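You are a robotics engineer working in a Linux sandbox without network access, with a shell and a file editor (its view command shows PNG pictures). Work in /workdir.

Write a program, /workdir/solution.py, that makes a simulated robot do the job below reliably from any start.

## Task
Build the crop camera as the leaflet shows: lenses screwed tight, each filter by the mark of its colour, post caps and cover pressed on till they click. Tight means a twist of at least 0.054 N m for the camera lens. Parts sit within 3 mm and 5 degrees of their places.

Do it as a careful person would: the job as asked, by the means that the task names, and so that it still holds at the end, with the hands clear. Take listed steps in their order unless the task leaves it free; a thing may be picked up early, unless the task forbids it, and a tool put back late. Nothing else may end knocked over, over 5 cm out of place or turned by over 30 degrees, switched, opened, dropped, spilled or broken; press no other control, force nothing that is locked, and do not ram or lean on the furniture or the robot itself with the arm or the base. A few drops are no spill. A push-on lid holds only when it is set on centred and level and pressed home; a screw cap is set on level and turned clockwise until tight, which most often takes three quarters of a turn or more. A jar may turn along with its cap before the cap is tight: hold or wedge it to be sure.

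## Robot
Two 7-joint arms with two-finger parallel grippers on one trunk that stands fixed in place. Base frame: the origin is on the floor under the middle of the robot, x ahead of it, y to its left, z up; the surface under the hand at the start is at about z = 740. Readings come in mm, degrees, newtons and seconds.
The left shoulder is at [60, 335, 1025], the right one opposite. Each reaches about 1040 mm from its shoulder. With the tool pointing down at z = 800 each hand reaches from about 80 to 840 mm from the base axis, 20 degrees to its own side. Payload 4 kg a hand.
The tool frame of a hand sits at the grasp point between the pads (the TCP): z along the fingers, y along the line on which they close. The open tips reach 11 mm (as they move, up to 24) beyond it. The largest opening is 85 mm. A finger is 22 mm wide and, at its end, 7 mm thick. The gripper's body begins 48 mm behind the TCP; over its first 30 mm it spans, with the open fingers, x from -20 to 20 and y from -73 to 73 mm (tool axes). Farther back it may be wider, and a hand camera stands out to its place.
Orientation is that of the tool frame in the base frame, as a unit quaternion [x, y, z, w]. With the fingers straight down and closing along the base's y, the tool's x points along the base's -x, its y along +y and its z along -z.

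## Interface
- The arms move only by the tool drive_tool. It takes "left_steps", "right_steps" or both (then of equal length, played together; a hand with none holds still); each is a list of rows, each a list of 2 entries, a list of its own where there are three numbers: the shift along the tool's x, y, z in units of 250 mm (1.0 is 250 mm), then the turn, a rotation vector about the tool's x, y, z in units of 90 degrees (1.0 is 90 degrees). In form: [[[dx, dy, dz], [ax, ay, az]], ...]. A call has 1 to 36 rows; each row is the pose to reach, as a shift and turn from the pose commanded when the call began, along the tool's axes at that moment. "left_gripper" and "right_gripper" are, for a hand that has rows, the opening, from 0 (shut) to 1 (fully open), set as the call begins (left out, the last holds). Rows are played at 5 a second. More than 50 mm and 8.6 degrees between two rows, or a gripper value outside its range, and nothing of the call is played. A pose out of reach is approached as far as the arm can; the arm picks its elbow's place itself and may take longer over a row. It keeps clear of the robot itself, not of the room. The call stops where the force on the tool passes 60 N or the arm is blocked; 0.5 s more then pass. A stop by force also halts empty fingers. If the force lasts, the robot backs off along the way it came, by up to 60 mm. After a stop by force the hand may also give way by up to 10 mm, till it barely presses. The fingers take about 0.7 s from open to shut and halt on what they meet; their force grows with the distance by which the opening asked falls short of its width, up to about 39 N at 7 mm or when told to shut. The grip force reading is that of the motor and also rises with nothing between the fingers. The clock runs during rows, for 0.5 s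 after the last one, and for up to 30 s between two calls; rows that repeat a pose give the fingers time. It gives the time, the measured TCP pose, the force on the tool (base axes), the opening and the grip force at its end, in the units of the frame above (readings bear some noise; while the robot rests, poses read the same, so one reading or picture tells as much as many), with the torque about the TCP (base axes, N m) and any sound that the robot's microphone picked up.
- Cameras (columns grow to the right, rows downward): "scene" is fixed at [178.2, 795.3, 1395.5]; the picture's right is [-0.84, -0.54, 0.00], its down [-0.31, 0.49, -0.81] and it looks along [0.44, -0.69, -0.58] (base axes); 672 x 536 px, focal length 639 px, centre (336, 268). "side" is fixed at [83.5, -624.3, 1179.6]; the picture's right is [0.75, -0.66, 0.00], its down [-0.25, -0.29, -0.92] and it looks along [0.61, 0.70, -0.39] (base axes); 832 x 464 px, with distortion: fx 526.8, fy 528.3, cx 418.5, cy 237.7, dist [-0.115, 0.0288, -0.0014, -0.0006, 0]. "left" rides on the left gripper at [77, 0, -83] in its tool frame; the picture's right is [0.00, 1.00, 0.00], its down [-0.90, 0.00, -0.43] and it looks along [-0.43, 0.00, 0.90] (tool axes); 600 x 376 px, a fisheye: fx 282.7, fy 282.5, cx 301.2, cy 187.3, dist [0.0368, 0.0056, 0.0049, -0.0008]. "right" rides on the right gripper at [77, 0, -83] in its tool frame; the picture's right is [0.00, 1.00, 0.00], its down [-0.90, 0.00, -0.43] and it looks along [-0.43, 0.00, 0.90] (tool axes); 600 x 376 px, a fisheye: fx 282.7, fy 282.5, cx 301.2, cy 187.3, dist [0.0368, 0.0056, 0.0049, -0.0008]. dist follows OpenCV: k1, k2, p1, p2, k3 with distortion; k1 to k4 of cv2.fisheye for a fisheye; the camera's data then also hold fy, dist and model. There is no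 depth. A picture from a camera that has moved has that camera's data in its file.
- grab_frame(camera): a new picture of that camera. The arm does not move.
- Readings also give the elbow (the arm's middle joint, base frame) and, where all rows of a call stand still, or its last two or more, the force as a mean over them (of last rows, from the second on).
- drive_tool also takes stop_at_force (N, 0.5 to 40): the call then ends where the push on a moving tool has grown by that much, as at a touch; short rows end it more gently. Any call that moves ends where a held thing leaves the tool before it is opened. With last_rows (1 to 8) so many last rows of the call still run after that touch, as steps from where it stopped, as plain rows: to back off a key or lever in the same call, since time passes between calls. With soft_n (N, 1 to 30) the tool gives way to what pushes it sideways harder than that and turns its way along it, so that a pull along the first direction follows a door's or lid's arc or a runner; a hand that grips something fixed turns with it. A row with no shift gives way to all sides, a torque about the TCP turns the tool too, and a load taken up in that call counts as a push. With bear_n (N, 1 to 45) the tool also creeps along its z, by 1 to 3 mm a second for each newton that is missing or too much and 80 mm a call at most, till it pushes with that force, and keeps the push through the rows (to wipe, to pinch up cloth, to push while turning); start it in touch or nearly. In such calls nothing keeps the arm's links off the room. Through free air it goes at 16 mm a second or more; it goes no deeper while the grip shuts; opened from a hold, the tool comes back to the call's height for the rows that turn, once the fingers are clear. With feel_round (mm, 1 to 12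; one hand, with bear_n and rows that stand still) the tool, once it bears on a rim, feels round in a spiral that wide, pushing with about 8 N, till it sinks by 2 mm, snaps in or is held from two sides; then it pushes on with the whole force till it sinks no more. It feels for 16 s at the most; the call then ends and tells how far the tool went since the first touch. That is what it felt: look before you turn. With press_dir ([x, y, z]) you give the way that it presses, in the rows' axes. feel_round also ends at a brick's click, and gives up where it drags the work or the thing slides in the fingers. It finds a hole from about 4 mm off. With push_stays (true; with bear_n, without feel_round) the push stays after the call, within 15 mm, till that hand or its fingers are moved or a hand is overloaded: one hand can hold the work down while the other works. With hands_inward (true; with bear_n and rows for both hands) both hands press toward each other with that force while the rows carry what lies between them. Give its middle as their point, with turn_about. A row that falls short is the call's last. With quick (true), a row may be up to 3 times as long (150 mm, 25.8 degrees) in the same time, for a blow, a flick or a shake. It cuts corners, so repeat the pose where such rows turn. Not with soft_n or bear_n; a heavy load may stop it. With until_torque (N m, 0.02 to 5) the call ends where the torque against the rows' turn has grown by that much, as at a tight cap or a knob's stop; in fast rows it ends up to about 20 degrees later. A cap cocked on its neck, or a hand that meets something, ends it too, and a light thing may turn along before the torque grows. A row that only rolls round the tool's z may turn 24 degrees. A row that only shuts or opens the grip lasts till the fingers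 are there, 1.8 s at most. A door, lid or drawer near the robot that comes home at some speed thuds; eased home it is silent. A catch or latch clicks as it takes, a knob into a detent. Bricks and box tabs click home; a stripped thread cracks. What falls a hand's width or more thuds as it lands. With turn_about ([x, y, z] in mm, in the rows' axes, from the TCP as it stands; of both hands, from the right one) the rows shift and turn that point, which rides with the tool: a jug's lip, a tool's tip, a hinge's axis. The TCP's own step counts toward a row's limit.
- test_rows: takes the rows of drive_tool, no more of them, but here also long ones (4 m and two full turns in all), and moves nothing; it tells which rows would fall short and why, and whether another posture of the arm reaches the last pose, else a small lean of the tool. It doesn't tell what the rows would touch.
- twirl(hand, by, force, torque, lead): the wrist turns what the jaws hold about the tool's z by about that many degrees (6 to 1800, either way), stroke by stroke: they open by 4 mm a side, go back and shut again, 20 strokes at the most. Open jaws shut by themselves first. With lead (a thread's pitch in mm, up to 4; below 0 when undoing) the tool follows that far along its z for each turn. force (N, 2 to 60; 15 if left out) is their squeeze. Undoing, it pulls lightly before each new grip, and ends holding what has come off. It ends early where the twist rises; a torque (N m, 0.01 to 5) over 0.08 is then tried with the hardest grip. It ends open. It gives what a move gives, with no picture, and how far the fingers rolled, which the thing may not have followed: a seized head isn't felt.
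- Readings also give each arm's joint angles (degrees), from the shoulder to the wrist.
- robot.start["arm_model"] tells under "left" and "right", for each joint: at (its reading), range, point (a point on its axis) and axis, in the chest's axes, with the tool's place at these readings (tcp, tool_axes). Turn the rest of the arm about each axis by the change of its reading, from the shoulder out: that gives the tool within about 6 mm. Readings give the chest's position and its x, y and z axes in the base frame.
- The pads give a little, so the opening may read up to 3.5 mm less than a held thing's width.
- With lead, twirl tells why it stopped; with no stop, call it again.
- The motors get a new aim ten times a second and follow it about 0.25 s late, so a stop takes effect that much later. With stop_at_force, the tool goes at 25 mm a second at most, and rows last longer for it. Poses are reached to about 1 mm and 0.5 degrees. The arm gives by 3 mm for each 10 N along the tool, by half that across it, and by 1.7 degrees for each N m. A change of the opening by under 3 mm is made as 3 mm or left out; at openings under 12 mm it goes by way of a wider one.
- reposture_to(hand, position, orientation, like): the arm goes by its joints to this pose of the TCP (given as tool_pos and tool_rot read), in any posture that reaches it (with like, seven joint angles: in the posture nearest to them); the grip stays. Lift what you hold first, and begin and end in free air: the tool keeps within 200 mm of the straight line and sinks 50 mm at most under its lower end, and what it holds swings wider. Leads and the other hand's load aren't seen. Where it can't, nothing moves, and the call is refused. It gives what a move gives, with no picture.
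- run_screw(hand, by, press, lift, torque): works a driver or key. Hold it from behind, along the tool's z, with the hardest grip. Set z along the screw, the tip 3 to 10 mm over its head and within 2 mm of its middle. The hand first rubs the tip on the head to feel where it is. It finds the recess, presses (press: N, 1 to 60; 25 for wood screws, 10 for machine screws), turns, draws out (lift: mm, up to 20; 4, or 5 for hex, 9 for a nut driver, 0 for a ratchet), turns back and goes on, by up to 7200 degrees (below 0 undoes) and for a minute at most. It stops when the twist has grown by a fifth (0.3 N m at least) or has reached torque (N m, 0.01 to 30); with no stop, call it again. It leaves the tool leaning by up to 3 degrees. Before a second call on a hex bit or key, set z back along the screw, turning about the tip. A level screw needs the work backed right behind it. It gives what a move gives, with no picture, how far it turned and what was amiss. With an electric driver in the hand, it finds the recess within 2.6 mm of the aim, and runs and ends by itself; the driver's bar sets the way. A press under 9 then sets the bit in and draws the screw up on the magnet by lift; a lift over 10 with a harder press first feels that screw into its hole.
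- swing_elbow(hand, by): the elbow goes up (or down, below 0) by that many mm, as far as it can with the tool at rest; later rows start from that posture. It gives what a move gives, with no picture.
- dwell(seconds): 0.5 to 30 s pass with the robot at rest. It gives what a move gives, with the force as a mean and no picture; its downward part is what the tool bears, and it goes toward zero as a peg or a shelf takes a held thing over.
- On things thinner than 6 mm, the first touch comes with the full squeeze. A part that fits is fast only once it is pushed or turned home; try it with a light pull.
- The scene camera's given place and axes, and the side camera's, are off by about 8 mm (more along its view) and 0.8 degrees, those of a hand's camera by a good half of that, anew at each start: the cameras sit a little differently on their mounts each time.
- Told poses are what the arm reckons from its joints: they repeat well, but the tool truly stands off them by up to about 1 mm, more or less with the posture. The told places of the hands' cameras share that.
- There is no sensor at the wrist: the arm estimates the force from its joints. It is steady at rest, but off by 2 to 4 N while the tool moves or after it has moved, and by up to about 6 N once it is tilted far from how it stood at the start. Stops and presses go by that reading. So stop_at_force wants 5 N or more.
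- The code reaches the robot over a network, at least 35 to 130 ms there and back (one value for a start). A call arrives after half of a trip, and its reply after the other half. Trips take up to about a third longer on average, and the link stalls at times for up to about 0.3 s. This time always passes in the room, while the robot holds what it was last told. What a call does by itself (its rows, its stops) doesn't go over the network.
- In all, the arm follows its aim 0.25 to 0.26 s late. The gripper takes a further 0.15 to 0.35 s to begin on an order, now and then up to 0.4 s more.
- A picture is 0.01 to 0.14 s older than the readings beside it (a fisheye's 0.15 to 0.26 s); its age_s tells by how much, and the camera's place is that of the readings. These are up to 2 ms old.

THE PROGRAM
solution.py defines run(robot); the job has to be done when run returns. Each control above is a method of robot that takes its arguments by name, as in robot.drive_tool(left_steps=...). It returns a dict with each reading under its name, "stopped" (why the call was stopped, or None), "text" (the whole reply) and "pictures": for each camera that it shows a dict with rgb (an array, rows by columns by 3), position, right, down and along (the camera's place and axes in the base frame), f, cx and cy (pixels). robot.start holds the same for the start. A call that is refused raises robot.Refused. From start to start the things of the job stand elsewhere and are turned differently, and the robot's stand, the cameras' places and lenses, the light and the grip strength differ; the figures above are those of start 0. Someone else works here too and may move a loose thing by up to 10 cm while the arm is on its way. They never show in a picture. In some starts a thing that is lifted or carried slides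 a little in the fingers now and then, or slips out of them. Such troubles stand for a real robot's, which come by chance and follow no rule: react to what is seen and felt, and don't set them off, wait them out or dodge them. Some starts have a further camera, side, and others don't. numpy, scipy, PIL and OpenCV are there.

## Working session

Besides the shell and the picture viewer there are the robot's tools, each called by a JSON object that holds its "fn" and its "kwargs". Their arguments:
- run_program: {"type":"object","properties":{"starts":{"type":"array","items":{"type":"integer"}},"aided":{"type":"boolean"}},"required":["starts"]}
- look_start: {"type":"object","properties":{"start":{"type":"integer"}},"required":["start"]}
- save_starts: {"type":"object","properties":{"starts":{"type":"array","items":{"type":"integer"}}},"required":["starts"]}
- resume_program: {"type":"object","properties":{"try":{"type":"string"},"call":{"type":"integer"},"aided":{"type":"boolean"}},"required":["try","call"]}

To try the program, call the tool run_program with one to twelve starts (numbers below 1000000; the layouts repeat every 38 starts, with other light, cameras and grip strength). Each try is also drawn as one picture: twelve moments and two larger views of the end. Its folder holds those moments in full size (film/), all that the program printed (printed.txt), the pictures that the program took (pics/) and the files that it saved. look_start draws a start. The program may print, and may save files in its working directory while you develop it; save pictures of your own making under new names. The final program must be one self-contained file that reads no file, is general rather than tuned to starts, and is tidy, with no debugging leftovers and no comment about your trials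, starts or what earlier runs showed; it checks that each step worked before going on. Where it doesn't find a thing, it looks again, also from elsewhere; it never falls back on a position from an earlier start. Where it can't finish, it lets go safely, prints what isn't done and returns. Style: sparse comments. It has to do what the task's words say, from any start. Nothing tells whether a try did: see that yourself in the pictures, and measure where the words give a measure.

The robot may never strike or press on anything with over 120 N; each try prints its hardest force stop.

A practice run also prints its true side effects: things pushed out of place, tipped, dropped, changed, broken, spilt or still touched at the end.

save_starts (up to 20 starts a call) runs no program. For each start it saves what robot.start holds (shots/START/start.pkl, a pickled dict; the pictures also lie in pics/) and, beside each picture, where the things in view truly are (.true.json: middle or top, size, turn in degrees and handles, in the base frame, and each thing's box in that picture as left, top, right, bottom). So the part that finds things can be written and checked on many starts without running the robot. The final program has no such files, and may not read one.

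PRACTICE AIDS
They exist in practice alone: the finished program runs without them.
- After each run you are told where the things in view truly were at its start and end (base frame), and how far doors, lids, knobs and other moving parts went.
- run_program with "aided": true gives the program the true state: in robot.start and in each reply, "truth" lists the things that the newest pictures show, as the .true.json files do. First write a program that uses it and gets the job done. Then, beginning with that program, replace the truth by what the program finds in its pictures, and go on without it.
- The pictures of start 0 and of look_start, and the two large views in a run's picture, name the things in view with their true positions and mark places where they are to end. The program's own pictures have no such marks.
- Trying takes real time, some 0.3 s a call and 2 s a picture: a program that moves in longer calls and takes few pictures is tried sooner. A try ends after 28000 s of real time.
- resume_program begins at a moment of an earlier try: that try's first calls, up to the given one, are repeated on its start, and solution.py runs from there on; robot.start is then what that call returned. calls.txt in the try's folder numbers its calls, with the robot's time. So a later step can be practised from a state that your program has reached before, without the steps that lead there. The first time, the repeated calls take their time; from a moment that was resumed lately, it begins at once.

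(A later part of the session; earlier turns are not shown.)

```bash
cd /workdir && cat src/e_plan.py
```

```text
# ---------------------------------------------------------------- planning

Grasp = namedtuple("Grasp", "cost arm pose width opening")
Hold = namedtuple("Hold", "frame contact width cost yaws rolls")
Goals = namedtuple("Goals", "poses costs seated")

# How far above its seat a part first meets what it goes onto.
LEAD = {BOARD: 21, MOUNT: 19, CAP: 8, LENS: 3, COVER: 42, **{shape: 9 for shape in FILTERS.values()}}
PITCHES = (0, 8, -8, 15, -15, 22, -22, 30, -30, 40, -40, 50, 60)


def opening_for(width):
    return min(85, round(width) + (10 if width < 40 else 18))


def way_out(poses):
    """Upward, but never along the line on which the fingers close."""
    closing = poses[..., :3, 1]
    return unit(Z - closing * closing[..., 2:])


def raised(poses, height):
    return at(spot(poses) + way_out(poses) * height, poses)


def holds(part):
    """Where the pads can take a part; in each frame, y is the line on which they close."""
    shape, axis = part.shape, part.pose[:3, 2]

    def frame(position, along):
        across = unit(np.cross(Z, along))
        pose = shift(position)
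        pose[:3, :3] = np.c_[along, across, np.cross(along, across)]
        return pose

    def patch(xs, zs, width):
        return np.array([(x, y, z) for y in (-width / 2, width / 2) for x in xs for z in zs], float)

    if shape.round:
        body = shape.solids[0]
        middle = apply(part.pose, Z * (body.top + body.bottom) / 2)
        line = np.linspace(-1, 1, 7) * ((body.top - body.bottom) / 2 - 1.5)
        if abs(axis[2]) > 0.7:
            upright = at(middle, swing(Z, axis * np.sign(axis[2])))
            return [Hold(upright, patch([0], line, 0), shape.width, 0, range(0, 360, 15), [0])]
        ends = frame(part.position, unit(np.cross(axis, Z)))
        return [Hold(frame(middle, axis), patch(line, [0], 0), shape.width, 0, (0, 180), (0, 8, -8, 16, -16)),
                Hold(ends, patch((-3, 0, 3), (0, 2, 4), 0), shape.top - shape.bottom, 2, (0, 180), [0])]
    stations, height, levels = {
        BOARD: ([0], 5, (-3, -1, 1, 3)),
        MOUNT: ([25, -25, 38, -38, 55, -55, 75, -75], 0, (-3, -1, 1, 3)),
        COVER: ([0, 25, -25, 50, -50, 75, -75], 8, (-6, 0, 6, 12))}[shape]
    own = float(np.degrees(np.arcsin(part.pose[2, 1])))
    rolls = sorted({0, -own, *(sign * roll - own for roll in (6, 12, 18, 24) for sign in (1, -1))})
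    found = [Hold(part.pose @ shift(x, 0, height), patch((-6, 0, 6), levels, shape.width), shape.width,
                  abs(x) / 40, (0, 180), rolls) for x in stations]
    return found + [Hold(part.pose @ shift(0, y, 6) @ turn(Z * 90), patch((-2, 2), (-2, 0, 2), 18), 18, 5, (0, 180), [0])
                    for y in (-18.5, 18.5) if shape is BOARD]


def misfit(shape, held):
    """How far a part, held at this pose in the tool frame, is from lying flat between the pads."""
    return np.degrees(np.arcsin(abs(held[1, 2]))) if shape.round else np.degrees(np.arccos(min(abs(held[1, 1]), 1)))


def squared(shape, held):
    """The pose in the tool frame once the pads have centred the part and, if it is nearly so, flattened it."""
    error = misfit(shape, held)
    if error < 9:
        axis = held[:3, 2 if shape.round else 1]
        flat = axis * (1, 0, 1) if shape.round else Y * np.sign(axis[1])
        pivot = shift(0, 0, 18)
        held = pivot @ swing(axis, flat) @ inverse(pivot) @ held
    return shift(0, -held[1, 3], 0) @ held if error < 9 or shape.round else held


def seat_goals(shape, seat):
    turns = range(0, 360, 10) if shape.round else (0,) if shape is BOARD else (0, 180)
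    return Goals(np.array([seat @ turn(Z * yaw) for yaw in turns]), np.zeros(len(turns)), True)


def table_goals(part, terrain, on_table, arms):
    """Free places where a part may be put down for a fresh grip: standing, lying, or as it is."""
    shape = part.shape
    attitudes = [(np.eye(4), 0), (turn(Z * 15), 0), (part.pose, 2 if not shape.round else 9 if part.pose[2, 2] > -0.7 else 30)]
    attitudes += [(turn(Y * 90) @ turn(Z * roll), 3) for roll in range(0, 360, 15) if shape.round]
    stances = np.array([resting(shape, (0, 0), turn(Z * yaw) @ attitude).pose
                        for attitude, _ in attitudes for yaw in range(0, 360, 30)])
    stance_costs = np.repeat([cost for _, cost in attitudes], 12)
    places = np.array(list(product(range(340, 700, 30), range(-420, 421, 30))), float)
    places = places[on_table(places + (0, shape.radius)) & on_table(places - (shape.radius, 0))
                    & on_table(places - (0, shape.radius))]
    favourite = (550, np.clip(part.position[1], -120, 120)) if shape.round else (470, 0)
    poses, costs = [], []
    for place in sorted(places, key=lambda place: norm((place - favourite) * (1, 0.7))):
        moved = shift(place, 0) @ stances
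        if any(norm(place - spot(other[0])[:2]) < 45 for other in poses) or terrain.headroom(
                moved[0], np.zeros((1, 3)), 32, False) < -shape.bottom - 1:
            continue
        cost = stance_costs + len(costs) / 4 + later_strain(moved, arms)
        free = np.isfinite(cost) & (terrain.headroom(moved, shape.hull, 32, False) > -1)
        if free.any():
            poses.append(moved[free])
            costs.append(cost[free])
        if len(poses) == 8:
            break
    if not poses:
        raise Trouble("no free place on the table")
    return Goals(np.vstack(poses), np.hstack(costs), False)


def later_strain(stances, arms):
    """A lying part will have to be taken aslant, from its top end."""
    slanted = np.array([down(yaw, 40) for yaw in heading(stances[:, :3, 2])])
    poses = at(spot(stances) - 18 * slanted[:, :3, 2], slanted)
    return np.where(abs(stances[:, 2, 2]) < 0.7, np.min([arm.strain(poses) for arm in arms], 0), 0)


def choose_goal(arm, shape, held, width, goals, terrain, start):
    """The cheapest of the goals for a part held so: its cost and the part's pose there."""
    if goals.seated and misfit(shape, held) > 9:
        return np.inf, None
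    tools = goals.poses @ inverse(held)
    tilt = angle(tools[:, :3, 2], -Z)
    hover = shift(Z * (LEAD[shape] + 22 if goals.seated else 20)) @ tools
    costs = (goals.costs + arm.strain(tools) + arm.strain(hover) + np.where(tilt < 80, tilt / 40, np.inf)
             + abs(arm.twist(tools) - arm.twist(start)) / 200)
    best = np.inf, None
    for batch in np.array_split(costs.argsort(), len(costs) // 40 + 1):
        if costs[batch[0]] >= best[0]:
            break
        totals = costs[batch] + terrain.crowding(tools[batch], round(width), round(width) + (6 if width < 40 else 12))
        if totals.min() < best[0]:
            best = totals.min(), goals.poses[batch[totals.argmin()]]
    return best


def choose_grasp(arms, part, goals, terrain, preference):
    """The best way to take a part so that it can also be brought to one of the goals."""
    options = []
    for number, hold in enumerate(holds(part)):
        width = round(hold.width)
        tip, opening = fingertip(width), opening_for(width)
        keys = list(product(hold.yaws, PITCHES, hold.rolls))
        attitudes = hold.frame @ np.array([down(*key) for key in keys])
        slips = np.array([(x, 0, tip - depth) for x in (0, 3, -3, 6, -6) for depth in (0, 1.5, 3, 4.5, 6, 7.5, 10)])
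        poses = (attitudes[:, None] @ np.array([shift(-slip) for slip in slips])).reshape(-1, 4, 4)
        contact = apply(inverse(poses) @ hold.frame, hold.contact)
        grip = np.clip(np.minimum(11 - abs(contact[..., 0]), tip - contact[..., 2]) / 3, 0, 1)
        grip = grip.reshape(len(poses), 2, -1).mean(2).min(1)
        askew = np.degrees(np.arccos(np.minimum(abs(poses[:, :3, 1] @ hold.frame[:3, 1]), 1))) * (not part.shape.round)
        base = (hold.cost + np.where(grip > 0.3, 6 * (1 - grip), np.inf) + angle(poses[:, :3, 2], -Z) / 20
                + np.degrees(np.arcsin(abs(poses[:, 2, 1]))) / 10 + askew / 3 + np.tile(abs(slips[:, 0]), len(keys)) / 12)
        strains = [arm.strain(poses) + arm.strain(raised(poses, 50)) + preference(arm, poses) for arm in arms]
        fine = np.isfinite(base + np.min(strains, 0))
        base[fine] += terrain.crowding(poses[fine], width, opening)
        fine &= np.isfinite(base)
        base[fine] += terrain.crowding(raised(poses[fine], 12), opening, opening)
        for arm, strain in zip(arms, strains):
            for k in np.flatnonzero(np.isfinite(base + strain)):
                alike = keys[k // len(slips)][len(hold.yaws) > 2:]
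                options.append((Grasp(base[k] + strain[k], arm, poses[k], width, opening),
                                (arm, number, alike, k % len(slips))))
    best, tried = Grasp(np.inf, *[None] * 4), set()
    for grasp, kind in sorted(options, key=lambda option: option[0].cost):
        if grasp.cost + goals.costs.min() > best.cost - 1 or len(tried) > (900 if goals.seated else 60):
            break
        if kind not in tried:
            tried.add(kind)
            held = squared(part.shape, inverse(grasp.pose) @ part.pose)
            cost = grasp.cost + choose_goal(grasp.arm, part.shape, held, grasp.width, goals, terrain, grasp.pose)[0]
            best = grasp._replace(cost=cost) if cost < best.cost else best
    return best
```

```bash
cd /workdir && cat src/f_job.py
```

```text
# ---------------------------------------------------------------- the job

STOCK = {COVER: 1, RACK: 1, BOARD: 1, MOUNT: 1, TRAY: 1, **dict.fromkeys(FILTERS.values(), 1), CAP: 2, LENS: 4}
# Height of each part's middle over the jig's plate, as set down and once it is home.
SEATS = {BOARD: (16.8, 16.8), MOUNT: (23, 23), CAP: (36, 35), LENS: (36.5, 33.5), COVER: (31.5, 29.5),
         **dict.fromkeys(FILTERS.values(), (42, 42))}
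OUTLOOKS = ((0, 12, 490, 230), (90, 15, 600, 300), (180, 20, 720, 260))


def apart(a, b):
    """How far two poses differ, with a degree counted as a millimetre."""
    return norm(spot(a) - spot(b)) + np.degrees(np.arccos(np.clip(
        ((a[..., :3, :3] * b[..., :3, :3]).sum((-1, -2)) - 1) / 2, -1, 1)))


class Job:
    def __init__(self, robot):
        self.arms = [Arm(robot, side) for side in ("left", "right")]
        self.busy = None
        self.built, self.loose = [], []
        self.on_table = None

    @property
    def frame(self):
        return self.built[1].pose

    def things(self, without=None):
        return [thing for thing in self.built + self.loose if thing is not without]

    def terrain(self, skip=None):
        return Terrain(self.things(), skip, TABLE if self.built else TABLE + 60)

    def use(self, arm):
        if self.busy not in (None, arm):
            self.park(self.busy)
        self.busy = arm
        return arm

    def park(self, arm):
        place = np.array([380, 450 * arm.sign, 1000])
        twist = np.clip(arm.twist(arm.aim), -120, 120)
        arm.travel(at(place, down(heading(place - arm.shoulder) + 180 + twist)), self.terrain())

    def nearest_arm(self, point):
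        return self.use(min(self.arms, key=lambda arm: max(norm(point - arm.shoulder), 700) - (arm is self.busy)))

    # looking

    def look_around(self, round_=0):
        views = []
        for arm in sorted(self.arms, key=lambda arm: arm is not self.busy):
            for yaw, pitch, x, y in OUTLOOKS:
                attitude = down(arm.sign * (yaw + 20 * (round_ % 2)), pitch)
                eye = np.array([x, y * arm.sign, 1060]) - (round_ % 3) * np.array([15, 60 * arm.sign, 20])
                self.use(arm).travel(at(eye - spot(attitude @ CAMERA), attitude), self.terrain(), 85)
                views.append((arm, arm.look()))
        return views

    def look_at(self, arm, point, height, twist, pitch=12):
        self.use(arm).travel(arm.overlook(point, height, twist, pitch), self.terrain(), 85)
        return arm.look()

    def get_bearings(self, round_):
        """Finds the jig, calibrates both hand cameras on it and then finds everything else."""
        self.built, self.loose = [], []
        for arm in self.arms:
            arm.offset = np.eye(4)
        taken = self.look_around(round_)
        views = [view for _, view in taken]
        self.on_table = table_top(views)
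        jig = find_long(JIG, views, [], self.on_table)
        if not jig:
            raise Trouble("the jig is not found")
        if jig.pose[:2, 1] @ jig.position[:2] < 0:
            jig.pose = jig.pose @ turn(Z * 180)
        self.loose = [thing for thing in [find_leaflet(views)] if thing]
        for arm in sorted(self.arms, key=lambda arm: arm is not self.busy):
            twists = np.array([110, 0, -110]) * np.copysign(1, arm.twist(arm.aim))
            close = [self.look_at(arm, jig.position, height, twist) for height, twist in zip((230, 190, 220), twists)]
            arm.offset, jig = camera_offset(close + [view for owner, view in taken if owner is arm], jig)
            note("calibrated", arm.side, spot(arm.offset), turn_of(arm.offset), jig)  # dev
            taken += [(arm, view) for view in close]
        self.built = [jig, Thing(BACK, jig.pose)]
        self.take_stock([View(view.picture, view.tool, view.opening, arm.offset) for arm, view in taken])

    def take_stock(self, views, area=BENCH_AREA):
        """Searches the pictures for the things whose place is not known."""
        for shape, count in STOCK.items():
            missing = count - sum(thing.shape is shape for thing in self.things())
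            if missing > 0 and shape.round:
                self.loose += find_small(shape, views, self.things(), self.on_table, missing, area)
            elif missing > 0:
                self.loose += [thing for thing in [find_long(shape, views, self.things(), self.on_table, area)] if thing]
        note("stock", *self.loose)  # dev

    def update(self, things, views):
        """Measures things anew and forgets those that are gone."""
        for thing in things:
            again = remeasure(thing, nearest_views(views, thing, 2), self.things(thing))
            note("update", again, views=views)  # dev
            if again.quality > 0.25:
                thing.pose, thing.quality = again.pose, again.quality
            else:
                self.loose.remove(thing)

    def survey(self, round_):
        views = [view for _, view in self.look_around(round_)]
        self.update([thing for thing in self.loose if thing.shape in STOCK], views)
        self.take_stock(views)

    def search(self, arm, point):
        """Looks round a point from two sides for whatever is missing."""
        twist = np.clip(arm.twist(arm.aim), -140, 140)
        views = [self.look_at(arm, point, 240, turned, 15) for turned in (twist, twist - np.copysign(100, twist))]
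        self.update([thing for thing in self.loose if thing.shape in LEAD and norm(thing.position - point) < 160
                     and max(view.share_seen(thing) for view in views) > 0.9], views)
        self.take_stock(views, (point[:2] - 280, point[:2] + 280))

    def inspect(self, arm, part, views):
        """Takes a close look at a part and its neighbours; if it has gone, searches round about."""
        self.update([thing for thing in self.loose if thing is part or (
            thing.shape in LEAD and thing.near(part, 40) and views[0].share_seen(thing) > 0.9)], views)
        if part not in self.loose:
            self.search(arm, part.position)
            raise Trouble(f"the {part.shape.name} is not where it was")

    def measure_work(self, view, load=()):
        """Finds the camera under construction again, as this arm sees it."""
        for group, play in ((self.built, 2.5), (self.built[1:], 0.4)):
            result = fit(group, [view], (play, play, 0.2, 0.05, 0.05, play / 5), self.things() + list(load), 2 + play)
            if result.quality > 0.25:
                motion = on_jig(result.motion @ self.frame) @ inverse(self.frame)
                for thing in group:
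                    thing.pose = motion @ thing.pose
            note("work", result.quality, result.count, Thing(JIG, self.frame))  # dev
        note(draw=self.built, views=[view], others=self.things() + list(load))  # dev

    def measure_load(self, arm, view):
        if arm.opening < arm.width - 4:
            raise Trouble(f"the {arm.load.shape.name} slipped out")
        found = find_load(arm.load.moved(view.tool), view, self.things())
        note("load", found, "change", spot(inverse(view.tool) @ found.pose) - arm.load.position, views=[view])  # dev
        if found.quality > 0.3:
            arm.load = found.moved(inverse(view.tool))
        return arm.load.moved(view.tool)

    # handling

    def plan_grasp(self, parts, seat, preference):
        """The part and grasp that lead to the seat, or else to a better place on the table."""
        plans = []
        for detour, part in product((0, 5), parts):
            if min((plan[0] for plan in plans), default=np.inf) > 6 or not detour:
                terrain = self.terrain(part)
                goals = (table_goals(part, terrain, self.on_table, self.arms) if detour
                         else seat_goals(part.shape, self.frame @ seat))
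                grasp = choose_grasp(self.arms, part, goals, terrain, preference)
                plans.append((grasp.cost + detour - part.quality, part, grasp))
                note("plan", detour, grasp.cost, grasp.arm and grasp.arm.side, grasp.pose)  # dev
        cost, part, grasp = min(plans, key=lambda plan: plan[0])
        if not np.isfinite(cost):
            self.loose = [thing for thing in self.loose if thing not in parts]
            raise Trouble(f"no way to take the {part.shape.name}")
        return part, grasp

    def approach(self, parts, seat):
        """Brings a hand over one of the parts, having looked at that part from two places."""
        part, grasp = self.plan_grasp(parts, seat, lambda arm, poses: 0.5 * (arm is not self.busy))
        arm = self.use(grasp.arm)
        twist = np.clip(arm.twist(grasp.pose), -140, 140)
        views = [self.look_at(arm, part.position, 145 if part.shape.round else 190, twist, 15)]
        self.inspect(arm, part, views)
        for _ in range(4):
            first = grasp
            _, grasp = self.plan_grasp([part], seat, lambda other, poses: 3 * (other is not first.arm) + np.minimum(
                np.maximum(apart(poses, first.pose) - 20, 0) / 15, 3))
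            before, arm = part.pose, self.use(grasp.arm)
            arm.travel(raised(grasp.pose, 32), self.terrain(), 85)
            self.inspect(arm, part, [arm.look()] + views)
            if norm(part.position - spot(before)) < 3 and angle(part.pose[:3, 2], before[:3, 2]) < 7:
                pivot = swing(before[:3, 2], part.pose[:3, 2]) if part.shape.round else part.pose @ inverse(before)
                motion = turn(Z * turn_of(pivot)[2]) @ shift(-spot(before))
                return part, grasp._replace(pose=shift(part.position[:2], before[2, 3]) @ motion @ grasp.pose)
        raise Trouble(f"cannot get over the {part.shape.name}")

    def pick(self, parts, seat):
        part, (_, arm, goal, width, opening) = self.approach(parts, seat)
        arm.move(raised(goal, 22), opening=opening, rest=4)
        if arm.creep(goal) > 2.5:
            raise Trouble(f"the fingers do not get down round the {part.shape.name}")
        arm.grip(0)
        if not -3.5 < arm.opening - width < 7:
            arm.grip(opening)
            raise Trouble(f"the {part.shape.name} is not in the fingers")
        self.loose.remove(part)
        arm.load, arm.width = Thing(part.shape, squared(part.shape, inverse(arm.pose) @ part.pose)), width
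        arm.drive([raised(goal, height) for height in (4, 9, 16, 26, 38, 38, 38)])
        self.measure_load(arm, arm.look())
        return arm

    def choose(self, arm, goals):
        cost, goal = choose_goal(arm, arm.load.shape, arm.load.pose, arm.width, goals, self.terrain(), arm.aim)
        note("goal", cost, goal @ inverse(arm.load.pose) if goal is not None else None)  # dev
        return goal

    def let_go(self, arm):
        """Opens and draws back. Returns the part where it was left."""
        part, arm.load = arm.load.moved(arm.pose), None
        arm.grip(arm.width + (7 if arm.width < 40 else 14))
        arm.drive(arm.line([raised(arm.aim, 45)], 10))
        return part

    def put_down(self, arm):
        for _ in range(3):
            goal = self.choose(arm, table_goals(arm.load.moved(arm.aim), self.terrain(), self.on_table, self.arms))
            if goal is None:
                raise Trouble(f"nowhere to put the {arm.load.shape.name}")
            hover = shift(Z * 20) @ goal @ inverse(arm.load.pose)
            arm.travel(hover, self.terrain())
            self.measure_load(arm, arm.look())
            if apart(shift(Z * 20) @ goal @ inverse(arm.load.pose), hover) < 12:
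                break
        arm.move(shift(Z * 15) @ goal @ inverse(arm.load.pose))
        arm.creep(shift(Z * -6) @ goal @ inverse(arm.load.pose), 5)
        self.loose.append(self.let_go(arm))

    def line_up(self, arm, seat):
        """Brings the held part just over its seat. Returns the tool's pose with the part seated, or None."""
        shape = arm.load.shape
        for _ in range(4):
            goal = self.choose(arm, seat_goals(shape, self.frame @ seat))
            if goal is None:
                return None
            local = inverse(self.frame) @ goal

            def tool(height):
                return shift(Z * height) @ self.frame @ local @ inverse(arm.load.pose)

            arm.travel(tool(LEAD[shape] + 22), self.terrain())
            for height in (LEAD[shape] + 6, LEAD[shape] + 4):
                before = tool(0)
                view = arm.look()
                self.measure_work(view, [self.measure_load(arm, view)])
                if apart(tool(0), before) > 10:
                    break
                arm.move(tool(height), 10, rest=2)
            else:
                return tool(0)
        raise Trouble(f"the {shape.name} does not stay put in the fingers")

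    def set_in(self, arm, seat):
        """Lowers the held part into its seat. Returns whether it went in."""
        shape = arm.load.shape
        slack = {LENS: 1.5, COVER: 4}.get(shape, 2.2)
        for _ in range(3):
            tool = self.line_up(arm, seat)
            if tool is None:
                return False
            arm.creep(shift(Z * -5) @ tool, step=2)
            note("down", arm.pose[2, 3] - tool[2, 3])  # dev
            if arm.pose[2, 3] - tool[2, 3] > slack:
                arm.feel(3, 12)
                note("felt", spot(arm.pose) - spot(tool))  # dev
            if arm.pose[2, 3] - tool[2, 3] < slack:
                return True
            arm.move(shift(Z * (LEAD[shape] + 22)) @ at(spot(arm.pose), tool), 8)
        return False

    def check_seat(self, part, view):
        """Makes sure by sight that a part sits where it should."""
        self.measure_work(view, [part])
        found = refine(part, [view], (2, 2, 2, 3, 3, 2), self.things(part), 4)
        note("check", found, found.position - part.position, views=[view])  # dev
        return found.quality > 0.3 and norm(found.position - part.position) < 3 and angle(found.pose[:3, 2], Z) < 5

    def recover(self):
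        """Gets the working hand clear and empty, and looks for what it may have lost."""
        arm = self.busy
        arm.aim = arm.pose
        lost = arm.load and arm.opening < arm.width - 4
        if lost:
            lost, arm.load = arm.load.moved(arm.pose), None
        if not arm.load:
            arm.grip(arm.opening + 6)
        if arm.pose[2, 3] < TABLE + 110:
            arm.move(arm.drawn_in(raised(arm.pose, 40)), 12)
        if arm.load:
            self.put_down(arm)
        if lost:
            self.search(arm, np.r_[lost.position[:2], TABLE])

    def persist(self, step, tries):
        """Runs a step until it works."""
        for round_ in range(tries):
            try:
                if round_:
                    self.recover()
                return step(round_)
            except Trouble as trouble:
                note("TROUBLE", str(trouble))  # dev
                last = trouble
        raise last

    # the steps

    def fit_part(self, shape, place):
        seat = shift(place, 0, SEATS[shape][0])

        def attempt(round_):
            known = sum(thing.shape is shape for thing in self.things())
            if round_ % 5 == 4 or round_ and known < STOCK[shape] or all(thing.shape is not shape for thing in self.loose):
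                self.survey(round_)
            parts = [thing for thing in self.loose if thing.shape is shape]
            if not parts:
                raise Trouble(f"the {shape.name} is not found")
            arm = self.pick(parts, seat)
            if not self.set_in(arm, seat):
                raise Trouble(f"the {shape.name} does not go in with this grip")
            self.let_go(arm)
            arm.move(arm.aim, opening=85, rest=4)
            part = Thing(shape, self.frame @ seat)
            if not self.check_seat(part, arm.look()):
                note("UNSURE")  # dev
            self.built.append(part)
            return part

        return self.persist(attempt, 12)

    def press_home(self, part):
        """Presses on a cap or the cover with the shut fingertips until it clicks."""
        def attempt(round_):
            arm = self.nearest_arm(part.position)
            twist = np.clip(arm.twist(arm.aim), -140, 140)
            pose = arm.upright(part.position + Z * part.shape.top, twist, 0)
            arm.travel(shift(Z * 20) @ pose, self.terrain(), 0)
            arm.snapped = False
            arm.creep(shift(Z * -6) @ pose, step=2)
            push = arm.force[2] - 1
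            while not arm.snapped and arm.force[2] - push < 50 and arm.pose[2, 3] > pose[2, 3] - 8:
                arm.move(shift(Z * -3.5) @ arm.aim, 1.5, rest=1)
            arm.move(shift(Z * 25) @ pose, 8)
            if not arm.snapped:
                raise Trouble(f"the {part.shape.name} does not click")

        self.persist(attempt, 3)
        part.pose = part.pose @ shift(Z * np.diff(SEATS[part.shape]))

    def tighten(self, lens):
        """Runs a lens down its thread in long strokes, then twists it tight."""
        strokes = [0, 1, 2, 3]

        def attempt(round_):
            arm = self.nearest_arm(lens.position)

            def pose(twist, depth):
                tip = apply(self.frame, inverse(self.frame)[:3] @ lens.pose[:, 3] * (1, 1, 0)) + Z * (SEATS[LENS][0] + 2 - depth)
                return arm.upright(tip, twist, 18)

            def slant(twist):
                """How far the fingers are from closing across the mount, where they have most room."""
                return abs(wrap(2 * (yaw_of(pose(twist, 0)) - heading(self.frame[:, 0])))) / 2

            start = min(range(100, 156, 5), key=lambda twist: sum(50 < slant(twist - k) < 76 for k in (0, 255)))
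            arm.travel(shift(Z * 30) @ pose(start, 0), self.terrain(), 50)
            self.measure_work(arm.look())
            arm.move(shift(Z * 14) @ pose(start, 0), opening=24, rest=3)
            while strokes:
                self.take_lens(arm, pose(start, 0.7 * strokes.pop(0)))
                if arm.spin(255, 0.7, until_torque=0.15):
                    strokes.clear()
                arm.grip(23)
                arm.move(shift(Z * 12) @ arm.aim)
                if strokes:
                    arm.spin(-255)
            last = min(range(-70, 111, 5), key=lambda twist: slant(twist - 40))
            for _ in range(6):
                arm.spin(wrap(arm.twist(arm.aim)) - last)
                self.take_lens(arm, pose(last, 2.8), None)
                reply = arm.call("twirl", hand=arm.side, by=80, force=15, torque=0.15, lead=1)
                arm.aim = arm.pose
                arm.move(shift(Z * 14) @ arm.aim)
                if "rose to the torque" in reply["text"]:
                    return
            raise Trouble("a lens does not come tight")

        self.persist(attempt, 3)
        lens.pose = lens.pose @ shift(Z * np.diff(SEATS[LENS]))

    @staticmethod
    def take_lens(arm, pose, squeeze=15.5):
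        arm.move(shift(Z * 12) @ pose)
        if arm.creep(pose, 8, 4) > 3:
            raise Trouble("the fingers do not get down round a lens")
        if squeeze:
            arm.grip(squeeze)
            if abs(arm.opening - LENS.width) > 1.3:
                arm.grip(26)
                raise Trouble("a lens is not in the fingers")

    def read_bands(self, board):
        """The colour of the board's mark at each port."""
        def attempt(round_):
            arm = self.nearest_arm(board.position)
            twist = np.clip(arm.twist(arm.aim) + 70 * round_ * -np.sign(arm.twist(arm.aim)), -140, 140)
            view = self.look_at(arm, board.position, 170, twist)
            self.measure_work(view)
            marks = read_marks(board, [view])
            order = max(permutations(range(4)), key=lambda rows: marks[rows, range(4)].sum())
            note("marks", marks.round(2).tolist(), order)  # dev
            if np.sort(marks[order, range(4)])[1] < 0.3:
                raise Trouble("the colour marks cannot be read")
            return [list(BANDS.values())[row] for row in order]

        return self.persist(attempt, 4)

    def build(self, todo):
        self.persist(self.get_bearings, 4)
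        bands = self.read_bands(self.fit_part(BOARD, 0))
        todo.remove("board")
        self.fit_part(MOUNT, 0)
        todo.remove("lens mount")
        for post in POSTS:
            self.press_home(self.fit_part(CAP, post))
        todo.remove("post caps")
        for port in PORTS:
            self.tighten(self.fit_part(LENS, port))
        todo.remove("lenses")
        for port, tint in zip(PORTS, bands):
            self.fit_part(FILTERS[tint], port)
        todo.remove("filters")
        self.press_home(self.fit_part(COVER, 0))
        todo.remove("cover")


def run(robot):
    job = Job(robot)
    todo = ["board", "lens mount", "post caps", "lenses", "filters", "cover"]
    try:
        job.build(todo)
    except Trouble as trouble:
        print(f"Stopped: {trouble}. Not done: {', '.join(todo)}.")
    try:
        if todo:
            job.recover()
        job.park(job.busy)
    except Trouble as trouble:
        print(f"The hand could not be cleared: {trouble}.")
```

```bash
cd /workdir && cat src/z_dev.py; cat tools/build.py tools/ed.py tools/lg.sh tools/dr.py; ls runs tools
```

```text
# ---- development logging
import pickle, time, traceback, os
np.set_printoptions(precision=1, suppress=True, linewidth=220)
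_D = dict(n=0, shots=[], truth=[], draws=[], t=0, log=None, job=None, events=[])


def _log(*a):
    if _D["log"] is None:
        _D["log"] = open("log.txt", "w")
    print(*a, file=_D["log"], flush=True)


def _f(v, k=1):
    return ",".join("%.*f" % (k, a) for a in np.ravel(v))


def _thing(th):
    key = {"board": "board", "lens mount": "mount", "cover": "cover", "post cap": "cap", "lens": "camera lens", "jig": "back"}.get(
        th.shape.name, "filter" if "filter" in th.shape.name else "??")
    c = apply(th.pose, np.array([0, 0, 4.7 if th.shape is BOARD else 18 if th.shape is JIG else 0]))
    ts = sorted([t for t in _D["truth"] if key in t["name"]], key=lambda t: norm(c - t["centre"]))
    s = "<%s q%.2f %s t%.0f y%.0f" % (th.shape.name, th.quality, _f(c), angle(th.pose[:3, 2], Z),
                                     heading(-th.pose[:, 2] if th.shape.round else th.pose[:, 0]))
    if ts:
        s += " | ERR %s t%d y%d" % (_f(c - ts[0]["centre"]), ts[0]["tilt"], ts[0]["yaw"])
    return s + ">"


def _fmt(a):
    if isinstance(a, Thing):
        return _thing(a)
    if isinstance(a, np.ndarray) and a.shape == (4, 4):
        return "[%s yaw %.0f tilt %.0f roll %.0f]" % (_f(spot(a)), yaw_of(a), angle(a[:3, 2], -Z), np.degrees(np.arcsin(a[2, 1])))
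    if isinstance(a, np.ndarray):
        return _f(a, 2)
    return "%.2f" % a if isinstance(a, float) else str(a)


def note(*a, views=None, draw=None, others=()):
    if a:
        _log("   ", ("\n      " if a[0] == "stock" else " ").join(_fmt(x) for x in a), "S%d" % (len(_D["shots"]) - 1) if views else "")
        if a[0] in ("TROUBLE", "UNSURE"):
            _D["events"].append("#%d %s" % (_D["n"], " ".join(a)))
    draw = draw or [x for x in a if isinstance(x, Thing)]
    if (views or a[:1] == ("stock",)) and draw:
        pack = lambda ts: [(t.shape.name, t.pose.copy(), t.quality) for t in ts]
        _D["draws"].append(dict(shot=len(_D["shots"]) - 1, tag=a[0] if a else "work", things=pack(draw),
                                others=pack([o for o in (others or _D["job"].things()) if o not in draw])))


_call = Arm.call


def _logged(self, name, **kw):
    _D["n"] += 1
    try:
        r = _call(self, name, **kw)
    except Trouble as e:
        _log("#%d" % _D["n"], self.side[0], name, "REFUSED", e)
        raise
    _D["t"] = r["time"]
    extra = [l.split("; the commanded")[0].replace("the force on the tool changed by as much as was asked", "force") for l in r["text"].split("\n")
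             if not any(k in l for k in ("_tool_pos", "_tool_rot", "_force:", "_torque:", "_opening:", "joint angles", "_elbow", "chest ",
                                         "mean force", "finger_force", "allow a turn", "time:", "truth", "so far"))]
    _D["low"] = min(_D.get("low", 9999), self.elbow[2])
    who = [f.name for f in traceback.extract_stack()[:-1] if f.name not in ("drive", "call", "play")][-2:]
    _log("#%d %.0fs" % (_D["n"], r["time"]), self.side[0], "/".join(who), len(kw.get(self.side + "_steps", [])), _fmt(self.pose), "F", _f(self.force, 0),
         "op", self.opening, "q %s e%.0f" % (_f(self.joints, 0), self.elbow[2]) if who[-1] in ("travel", "spin") else "",
         "T%.2f" % r[self.side + "_torque"][2] if who[-1] == "spin" or name == "twirl" else "", extra or "")
    return r


def _look(self):
    _D["n"] += 1
    r = self.robot.grab_frame(camera=self.side)
    tr = r.get("truth") or []
    names = [(t["name"], np.array(t["centre"])) for t in tr]
    _D["truth"] = tr + [t for t in _D["truth"] if not any(n == t["name"] and norm(c - t["centre"]) < 10 for n, c in names)]
    _D["shots"].append(dict(pic=r["pictures"][self.side], p=spot(self.pose), R=self.pose[:3, :3], op=self.opening, q=self.joints,
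                            truth=tr, hand=self.side, off=self.offset, n=_D["n"], tag=traceback.extract_stack()[-2].name))
    return View(r["pictures"][self.side], self.pose, self.opening, self.offset)


Arm.call = _logged
Arm.look = _look
_init = Job.__init__


def _job_init(self, robot):
    _init(self, robot)
    _D["job"] = self


Job.__init__ = _job_init
_run = run


def run(robot):
    t0 = time.time()
    try:
        _run(robot)
    except Exception:
        _log(traceback.format_exc())
        print(traceback.format_exc()[-600:])
    finally:
        for s in _D["shots"]:
            s["pic"] = dict(s["pic"], rgb=cv2.imencode(".png", s["pic"]["rgb"])[1])
        pickle.dump(dict(shots=_D["shots"], draws=_D["draws"]), open("shots.pkl", "wb"))
        _log("END sim %.0f real %.0f cpu %.0f elbow %.0f" % (_D["t"], time.time() - t0, time.process_time(), _D.get("low", 0)), _D["events"])
import sys,glob
final='final' in sys.argv
s=''.join(open(f).read() for f in sorted(glob.glob('/workdir/src/[a-y]_*.py')))
if final: s=''.join(l for l in s.splitlines(True) if not l.rstrip().endswith('# dev'))
else: s+=open('/workdir/src/z_dev.py').read()
compile(s,'solution.py','exec')
open('/workdir/solution.py','w').write(s)
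print(len(s.splitlines()),'lines')
def sub(f,a,b,n=1):
    f='/workdir/src/'+f if '/' not in f else f
    s=open(f).read(); assert s.count(a)>=1,(f,a); assert n==0 or s.count(a)==1,('many',f,a); open(f,'w').write(s.replace(a,b))
def between(f,a,b,new):
    f='/workdir/src/'+f if '/' not in f else f
    s=open(f).read(); i=s.index(a); j=s.index(b,i+1) if b else len(s); open(f,'w').write(s[:i]+new+s[j:])
#!/bin/bash
# lg.sh run from to : compact log between call numbers
awk -v a=$2 -v b=$3 '/^#/{n=substr($1,2)+0} n>=a && n<=b' /workdir/runs/$1/log.txt | grep -v "^      <" | grep -v "^    stock" | sed -e 's/ q  *$//' -e 's/ q  \[/ [/' -e 's/<jig q0.00 [^|]*|/</' -e 's/stopped in row/stop/' -e 's/ (\(left\|right\) hand)//' | cut -c1-${4:-190}
exec(open('/workdir/tools/dv.py').read())
SH={s.name:s for s in [JIG,BACK,BOARD,MOUNT,COVER,CAP,LENS,RACK,TRAY,LEAFLET,*FILTERS.values()]}
def load(run):
    D=pickle.load(open(f'/workdir/runs/{run}/shots.pkl','rb'))
    for s in D['shots']: s['pic']['rgb']=cv2.imdecode(s['pic']['rgb'],1)
    return D
def unpack(ts): return [Thing(SH[n],p,q) for n,p,q in ts]
def vw(D,i,off=None):
    s=D['shots'][i];return mkview(s,s['off'] if off is None else off)
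if __name__=='__main__':
    # dr.py run cols size item...   item = shot[:tag] or shot:raw or shot:full
    D=load(sys.argv[1]);cols=int(sys.argv[2]);size=int(sys.argv[3]);ims=[]
    for it in sys.argv[4:]:
        i,_,tag=it.partition(':');i=int(i);v=vw(D,i)
        if tag=='raw': im=cv2.resize(v.picture['rgb'],(size,size*376//600),interpolation=cv2.INTER_CUBIC);cv2.putText(im,str(i),(2,11),0,0.4,(255,255,0),1);ims.append(im);continue
        ds=[d for d in D['draws'] if d['shot']==i and (tag in('','full') or d['tag']==tag)]
        if tag=='full':
            ims.append(overlay(v,unpack(ds[-1]['things']+ds[-1]['others']),size=(size,size*376//600),full=True,text=str(i)));continue
        for d in ds:
            if tag or d['tag']!='work':
                ts=unpack(d['things']);ims.append(overlay(v,ts,[o for o in unpack(d['others']) if o.shape is not ts[0].shape or norm(o.position-ts[0].position)>12],size,text='%d %s q%.2f'%(i,d['tag'],ts[0].quality)))
    save('/workdir/v/a.png',tile(ims,cols))
runs:
003_start0
004_start0
005_start0
006_start0
007_start0
008_start0
009_start0
010_start0
011_start0
012_start0
013_start38
013_start39
013_start40
013_start41
013_start42
013_start43
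014_start0
014_start4
014_start6
015_start0
015_start4
015_start6
016_start0
016_start4
016_start6
017_start0
017_start15
017_start4

tools:
build.py
c1.py
c2.py
c3.py
c4.py
c5.py
dr.py
dv.py
ed.py
g1.py
g2.py
g3.py
g4.py
g5.py
k1.py
lg.sh
mont.py
s1.py
s2.py
sh.py
t1.py
t2.py
t3.py
t4.py
t5.py
t6.py
t7.py
truths.py
vis.py
```

```bash
cd /workdir && bash tools/lg.sh 017_start0 325 420 210
```

```text
#325 603s l take_lens/move 1 [610.4,131.5,820.0 yaw 129 tilt 0 roll 0] F 0,-3,1 op 26.5   
#326 604s l take_lens/creep 4 [610.7,131.8,808.5 yaw 129 tilt 0 roll 0] F 0,-1,0 op 26.5   
#327 612s l persist/attempt 0 [610.7,131.4,808.4 yaw 50 tilt 0 roll 0] F 0,-0,-1 op 26.5  T-0.19 ['fingers rolled: 80.0', 'strokes: 2']
#328 613s l attempt/move 1 [610.6,131.3,822.4 yaw 50 tilt 0 roll 0] F 1,-1,0 op 26.5   
#329 615s l attempt/spin 4 [611.0,131.5,822.7 yaw 130 tilt 0 roll 0] F 1,-1,-1 op 26.5 q 49,65,70,74,-60,80,68 e1195 T-0.16 
#330 615s l take_lens/move 1 [610.8,131.3,820.7 yaw 130 tilt 0 roll 0] F 1,0,-1 op 26.5   
#331 617s l take_lens/creep 4 [610.1,131.5,808.6 yaw 130 tilt 0 roll 0] F 0,-2,1 op 26.5   
#332 624s l persist/attempt 0 [610.0,131.4,808.6 yaw 50 tilt 0 roll 0] F 1,-1,0 op 26.5  T-0.10 ['fingers rolled: 80.0', 'strokes: 2']
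#333 625s l attempt/move 1 [610.0,131.7,822.8 yaw 50 tilt 0 roll 0] F 0,-0,-2 op 26.5   
#334 627s l attempt/spin 4 [610.1,131.0,822.5 yaw 130 tilt 0 roll 0] F 1,-0,0 op 26.5 q 50,66,71,74,-61,80,68 e1193 T-0.14 
#335 627s l take_lens/move 1 [610.3,131.3,820.2 yaw 130 tilt 0 roll 0] F 1,0,1 op 26.5   
#336 629s l take_lens/creep 4 [610.2,131.5,808.3 yaw 130 tilt 0 roll 0] F 0,-2,-0 op 26.5   
#337 642s l persist/attempt 0 [609.7,131.0,807.8 yaw 118 tilt 0 roll 0] F -1,-1,0 op 26.5  T-0.03 ['fingers rolled: 42.0', 'strokes: 2', 'stopped: the twist at the wrist rose to the torque asked for']
#338 643s l attempt/move 1 [609.1,131.1,821.7 yaw 118 tilt 0 roll 0] F 0,-1,-0 op 26.5   
    plan 0 10.77 left [608.3,-15.8,767.1 yaw 64 tilt 40 roll 0] 
    plan 5 7.41 right [612.5,-7.3,769.7 yaw -116 tilt 0 roll 0] 
#339 646s l look_at/travel 10 [624.1,57.8,793.3 yaw 82 tilt 15 roll 0] F -1,-0,-2 op 85.1 q 40,62,48,70,-60,72,113 e1218  
    update <lens q0.39 615.2,2.2,750.7 t93 y69 | ERR -0.8,-0.8,-0.3 t103 y-66> S65
    plan 0 12.50 right [608.8,-14.7,768.4 yaw 69 tilt 25 roll 0] 
    plan 5 7.51 left [610.0,-11.4,768.1 yaw 69 tilt 33 roll 0] 
#341 652s l park/travel 16 [378.9,449.8,1000.0 yaw 121 tilt 0 roll 0] F 1,-1,-1 op 85.1 q 44,25,90,109,-26,73,113 e1404  
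#342 656s r approach/travel 16 [608.1,-14.3,799.2 yaw 69 tilt 25 roll -0] F -0,0,1 op 85.1 q 38,51,30,88,-65,46,-85 e1286  
    update <lens q0.39 615.6,3.1,749.8 t103 y70 | ERR -0.4,0.1,-1.2 t103 y-66> S66
    plan 0 13.86 right [610.1,-12.1,767.6 yaw 70 tilt 28 roll 0] 
    plan 5 8.03 right [615.8,-5.1,769.5 yaw 71 tilt 15 roll 8] 
#344 658s r approach/travel 4 [619.4,-6.0,800.5 yaw 71 tilt 15 roll 8] F 0,-2,1 op 85.1 q 39,61,37,64,-51,70,-105 e1228  
    update <lens q0.40 615.5,2.7,751.1 t98 y70 | ERR -0.5,-0.3,0.1 t103 y-66> S67
#346 661s r pick/move 5 [618.0,-6.7,790.3 yaw 71 tilt 15 roll 8] F 0,0,1 op 28.1   
#347 663s r pick/creep 8 [615.7,-5.8,769.1 yaw 71 tilt 15 roll 8] F 1,0,1 op 28.1   
#348 665s r pick/grip 1 [615.7,-5.9,769.0 yaw 71 tilt 15 roll 8] F 1,0,1 op 17.9   
#349 667s r attempt/pick 7 [620.0,-7.1,807.1 yaw 71 tilt 15 roll 8] F 2,0,-1 op 17.9   
    load <lens q0.31 619.8,1.5,789.1 t98 y71 | ERR -0.2,0.5,0.1 t103 y-66> change -0.08,0.40,0.11 S68
    goal inf None 
    TROUBLE the lens does not go in with this grip 
#351 668s r recover/move 4 [624.6,-8.8,846.2 yaw 71 tilt 15 roll 8] F 1,0,-2 op 17.9   
    goal 3.77 [550.6,-95.6,767.8 yaw 90 tilt 6 roll 1] 
#352 670s r put_down/travel 7 [550.8,-95.8,787.6 yaw 90 tilt 6 roll 0] F 1,-0,1 op 17.9 q 44,51,38,88,-43,55,-80 e1285  
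    load <lens q0.34 550.3,-90.2,768.2 t90 y90 | ERR -0.7,-0.2,-0.8 t95 y-49> change 0.06,-0.03,0.28 S69
#354 672s r put_down/move 1 [551.1,-96.0,782.3 yaw 90 tilt 5 roll 0] F 1,-0,-0 op 17.9   
#355 674s r put_down/creep 8 [550.5,-95.7,768.8 yaw 90 tilt 5 roll 0] F -0,-1,1 op 17.9   ['stop 8: force']
#356 675s r let_go/grip 1 [550.5,-95.7,768.8 yaw 90 tilt 5 roll 0] F -0,-0,1 op 25.3   
#357 677s r put_down/let_go 5 [551.1,-95.6,814.1 yaw 90 tilt 6 roll 0] F 0,-1,-1 op 25.3   
    plan 0 9.50 right [550.0,-101.5,769.0 yaw 90 tilt 15 roll -0] 
    plan 5 3.29 right [550.0,-93.1,767.5 yaw -90 tilt 0 roll 0] 
#358 682s r look_at/travel 20 [551.5,-138.5,797.5 yaw -119 tilt 13 roll -7] F 0,2,0 op 85.1 q 10,44,-5,93,-15,41,58 e1327  
#359 684s r look_at/travel 7 [550.8,-146.6,794.3 yaw -89 tilt 15 roll 0] F -0,1,0 op 85.1 q 3,45,-14,94,-7,39,83 e1322  
    update <lens q0.52 553.4,-88.9,748.6 t90 y90 | ERR 0.4,0.1,-0.4 t90 y0> S70
    plan 0 12.55 right [553.4,-100.3,768.2 yaw 90 tilt 15 roll -0] 
    plan 5 3.29 right [553.4,-91.9,769.7 yaw -90 tilt 0 roll 0] 
#361 687s r approach/travel 4 [553.8,-92.3,801.5 yaw -90 tilt 0 roll 0] F -0,-1,-1 op 85.1 q 24,47,-2,83,2,50,63 e1312  
    update <lens q0.56 553.5,-88.9,748.8 t90 y90 | ERR 0.5,0.1,-0.2 t90 y0> S71
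#363 689s r pick/move 5 [553.5,-92.7,791.6 yaw -90 tilt 0 roll -0] F 1,-2,0 op 28.3   
#364 691s r pick/creep 8 [553.4,-91.7,769.5 yaw -90 tilt 0 roll -0] F 2,-0,1 op 28.3   
#365 693s r pick/grip 1 [553.6,-91.7,770.4 yaw -90 tilt 0 roll -0] F 1,-1,0 op 17.9   
#366 695s r attempt/pick 7 [553.2,-91.5,807.9 yaw -90 tilt 0 roll -0] F 0,0,0 op 17.9   
    load <lens q0.48 553.4,-89.3,786.1 t90 y90 | ERR 0.4,-0.3,-0.9 t90 y0> change -0.58,0.23,0.17 S72
    goal inf None 
    TROUBLE the lens does not go in with this grip 
#368 696s r recover/move 4 [553.5,-91.7,848.4 yaw -90 tilt 0 roll -0] F 2,0,-1 op 17.9   
    goal 3.29 [549.8,-92.2,770.5 yaw -90 tilt 0 roll -0] 
#369 698s r put_down/travel 5 [549.9,-92.4,790.3 yaw -90 tilt 0 roll -0] F 0,-2,2 op 17.9 q 25,48,-2,84,2,48,63 e1309  
    load <lens q0.42 550.2,-90.3,768.3 t90 y90 | ERR 0.2,-0.3,-0.7 t90 y0> change -0.18,0.05,0.22 S73
#371 699s r put_down/move 1 [550.0,-92.4,785.6 yaw -90 tilt 0 roll -0] F 1,0,0 op 17.9   
#372 701s r put_down/creep 8 [550.1,-92.6,770.5 yaw -90 tilt 0 roll -0] F 0,-0,2 op 17.9   ['stop 8: force']
#373 702s r let_go/grip 1 [550.1,-92.6,770.5 yaw -90 tilt 0 roll -0] F 0,-0,1 op 24.4   
#374 704s r put_down/let_go 5 [550.0,-92.5,815.4 yaw -90 tilt 0 roll 0] F 2,1,-2 op 24.4   
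    plan 0 9.70 right [550.3,-101.9,768.1 yaw 90 tilt 15 roll 0] 
    plan 5 3.29 right [550.3,-93.6,769.6 yaw -90 tilt 0 roll 0] 
#375 706s r look_at/travel 5 [550.3,-147.4,793.4 yaw -90 tilt 15 roll 0] F 1,-0,1 op 85.1 q 2,45,-15,94,-7,38,83 e1322  
    update <lens q0.44 550.5,-89.6,748.6 t90 y90 | ERR -0.5,0.4,-0.4 t90 y0> S74
    plan 0 12.55 right [550.5,-101.0,768.2 yaw 90 tilt 15 roll 0] 
    plan 5 3.29 right [550.5,-92.6,766.7 yaw -90 tilt 0 roll 0] 
#377 709s r approach/travel 4 [551.1,-93.1,798.9 yaw -90 tilt 0 roll -0] F 1,1,-1 op 85.1 q 25,47,-2,84,2,50,63 e1312  
    update <lens q0.57 550.6,-89.7,748.8 t90 y90 | ERR -0.4,0.3,-0.2 t90 y0> S75
#379 711s r pick/move 5 [550.8,-93.1,788.7 yaw -90 tilt 0 roll -0] F 2,-0,2 op 27.6   
#380 714s r pick/creep 8 [550.8,-92.5,766.0 yaw -90 tilt 0 roll -0] F 0,-0,0 op 27.6   
#381 715s r pick/grip 1 [550.8,-92.4,767.0 yaw -90 tilt 0 roll -0] F 1,-2,0 op 17.7   
#382 717s r attempt/pick 7 [550.6,-92.4,804.8 yaw -90 tilt 0 roll -0] F 2,1,-0 op 17.7   
    load <lens q0.45 550.8,-90.1,786.3 t90 y90 | ERR -0.2,-0.1,0.3 t90 y0> change -0.40,0.23,0.28 S76
    goal inf None 
    TROUBLE the lens does not go in with this grip 
#384 719s r recover/move 4 [550.9,-92.6,845.5 yaw -90 tilt 0 roll -0] F 1,1,-1 op 17.7   
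    goal 3.28 [549.8,-152.3,767.1 yaw -90 tilt 0 roll -0] 
#385 721s r put_down/travel 6 [549.7,-152.4,786.1 yaw -90 tilt 0 roll -0] F 1,-0,-0 op 17.7 q 19,46,-2,90,2,45,68 e1319  
    load <lens q0.44 549.9,-150.2,767.4 t90 y90 | ERR -0.1,-0.2,-0.6 t90 y0> change -0.16,-0.05,0.23 S77
#387 722s r put_down/move 1 [550.1,-152.5,782.1 yaw -90 tilt 0 roll -0] F 1,1,-0 op 17.7   
#388 724s r put_down/creep 8 [550.4,-152.3,766.9 yaw -90 tilt 0 roll 0] F 1,-0,1 op 17.7   ['stop 8: force']
#389 726s r let_go/grip 1 [550.5,-152.3,766.9 yaw -90 tilt 0 roll 0] F 1,1,1 op 25.3   
#390 727s r put_down/let_go 5 [550.3,-152.3,812.4 yaw -90 tilt 0 roll 0] F 1,1,-2 op 25.3   
    plan 0 10.01 right [550.6,-161.5,767.8 yaw 90 tilt 15 roll 0] 
    plan 5 3.10 right [550.6,-153.2,766.3 yaw 90 tilt 0 roll 0] 
#391 733s r look_at/travel 20 [550.2,-103.7,797.3 yaw 120 tilt 12 roll 6] F 0,-1,0 op 85.1 q 53,56,44,79,-27,62,-69 e1256  
#392 735s r look_at/travel 7 [550.1,-93.7,794.0 yaw 90 tilt 15 roll -0] F 1,-0,1 op 85.1 q 57,60,51,77,-32,66,-97 e1228  
    update <lens q0.50 550.2,-150.3,748.7 t90 y90 | ERR -0.8,-0.3,-0.3 t90 y0> S78
    plan 0 9.76 right [550.2,-161.7,768.3 yaw 90 tilt 15 roll 0] 
    plan 5 3.09 right [550.2,-153.3,766.7 yaw 90 tilt 0 roll 0] 
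#394 737s r approach/travel 4 [550.7,-153.7,799.0 yaw 90 tilt 0 roll -0] F -1,-0,1 op 85.1 q 45,51,45,91,-42,56,-77 e1287  
    update <lens q0.54 550.2,-150.3,748.5 t90 y90 | ERR -0.8,-0.3,-0.5 t90 y0> S79
#396 739s r pick/move 5 [550.3,-153.9,788.3 yaw 90 tilt 0 roll -0] F 0,-0,1 op 28.3   
#397 742s r pick/creep 8 [550.8,-153.7,766.3 yaw 90 tilt 0 roll 0] F 1,1,0 op 28.3   
#398 743s r pick/grip 1 [550.8,-153.7,766.3 yaw 90 tilt 0 roll 0] F 1,1,0 op 17.7   
#399 745s r attempt/pick 7 [550.3,-153.9,805.2 yaw 90 tilt 0 roll -0] F 1,1,-1 op 17.7   
    load <lens q0.39 550.1,-150.0,787.3 t90 y90 | ERR 0.1,0.0,-0.7 t90 y0> change -0.57,0.24,0.08 S80
    goal inf None 
    TROUBLE the lens does not go in with this grip 
#401 746s r recover/move 4 [550.5,-153.5,845.4 yaw 90 tilt 0 roll -0] F 2,1,-2 op 17.7   
    goal 3.10 [550.2,-123.9,766.6 yaw 90 tilt 0 roll -0] 
#402 748s r put_down/travel 5 [550.3,-124.0,786.1 yaw 90 tilt 0 roll 0] F 1,-1,-1 op 17.7 q 47,53,44,88,-42,56,-80 e1273  
    load <lens q0.39 549.9,-120.0,768.0 t90 y90 | ERR -0.1,0.0,0.0 t90 y0> change -0.12,0.09,0.18 S81
#404 749s r put_down/move 1 [550.3,-123.7,781.4 yaw 90 tilt 0 roll 0] F 0,1,0 op 17.7   
#405 752s r put_down/creep 8 [550.0,-123.6,766.5 yaw 90 tilt 0 roll 0] F 1,-2,1 op 17.7   ['stop 8: force']
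#406 753s r let_go/grip 1 [550.0,-123.6,766.6 yaw 90 tilt 0 roll 0] F 1,-2,0 op 25.3   
#407 755s r put_down/let_go 5 [550.0,-123.5,811.7 yaw 90 tilt 0 roll 0] F 1,-0,-1 op 25.3   
#408 759s r look_around/travel 20 [541.0,-149.1,884.7 yaw -120 tilt 7 roll -6] F 1,1,-2 op 85.1 q 24,40,9,79,-8,68,47 e1345  
#409 764s r look_around/travel 18 [533.5,-170.0,942.2 yaw -0 tilt 12 roll 0] F -0,0,-2 op 85.1 q 5,41,-23,70,10,82,154 e1343  
#411 767s r look_around/travel 14 [585.3,-292.6,939.6 yaw -90 tilt 15 roll -0] F 2,1,-1 op 85.1 q -8,35,-5,79,-13,67,99 e1368  
#413 771s r look_around/travel 15 [661.6,-199.5,935.4 yaw -180 tilt 20 roll -0] F -1,-2,1 op 85.1 q 30,35,26,85,-16,44,-1 e1367  
#415 774s r park/travel 12 [379.7,-449.8,1000.7 yaw 145 tilt 0 roll -0] F 1,1,-0 op 85.1 q 17,8,43,108,-6,66,-6 e1440  
#416 778s l look_around/travel 18 [532.1,170.2,942.9 yaw 0 tilt 12 roll 0] F -0,-2,-1 op 85.1 q 29,40,24,72,-17,84,175 e1346  
#418 782s l look_around/travel 14 [584.5,292.8,940.7 yaw 90 tilt 15 roll 0] F 2,-2,1 op 85.1 q 16,38,38,81,-38,76,118 e1353  
#420 786s l look_around/travel 15 [660.4,199.7,935.9 yaw 180 tilt 20 roll -0] F -0,-1,1 op 85.1 q 49,46,64,86,-50,56,23 e1313  
    update <cover q0.80 836.3,-173.3,761.6 t0 y107 | ERR 0.3,-0.3,-0.4 t0 y107> S87
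    update <rack q0.67 609.7,-125.5,749.6 t0 y90> S87
    update <tray q0.64 599.7,434.3,744.2 t0 y90> S87
    update <green filter q0.81 383.0,-147.2,745.9 t0 y-19 | ERR 0.0,-0.2,-0.1 t0 y-127> S87
    update <red filter q0.88 513.1,53.7,745.9 t0 y36 | ERR 0.1,-0.3,-0.1 t0 y7> S87
    update <purple filter q0.77 412.6,-228.6,745.9 t0 y-18 | ERR -0.4,-0.6,-0.1 t0 y-161> S87
    update <lens q0.65 549.8,-120.1,748.7 t90 y90 | ERR -0.2,-0.1,-0.3 t90 y0> S87
    plan 0 10.03 right [549.9,-131.5,768.3 yaw 90 tilt 15 roll 0] 
    plan 5 3.58 right [549.9,-123.1,766.8 yaw 90 tilt 0 roll 0] 
```

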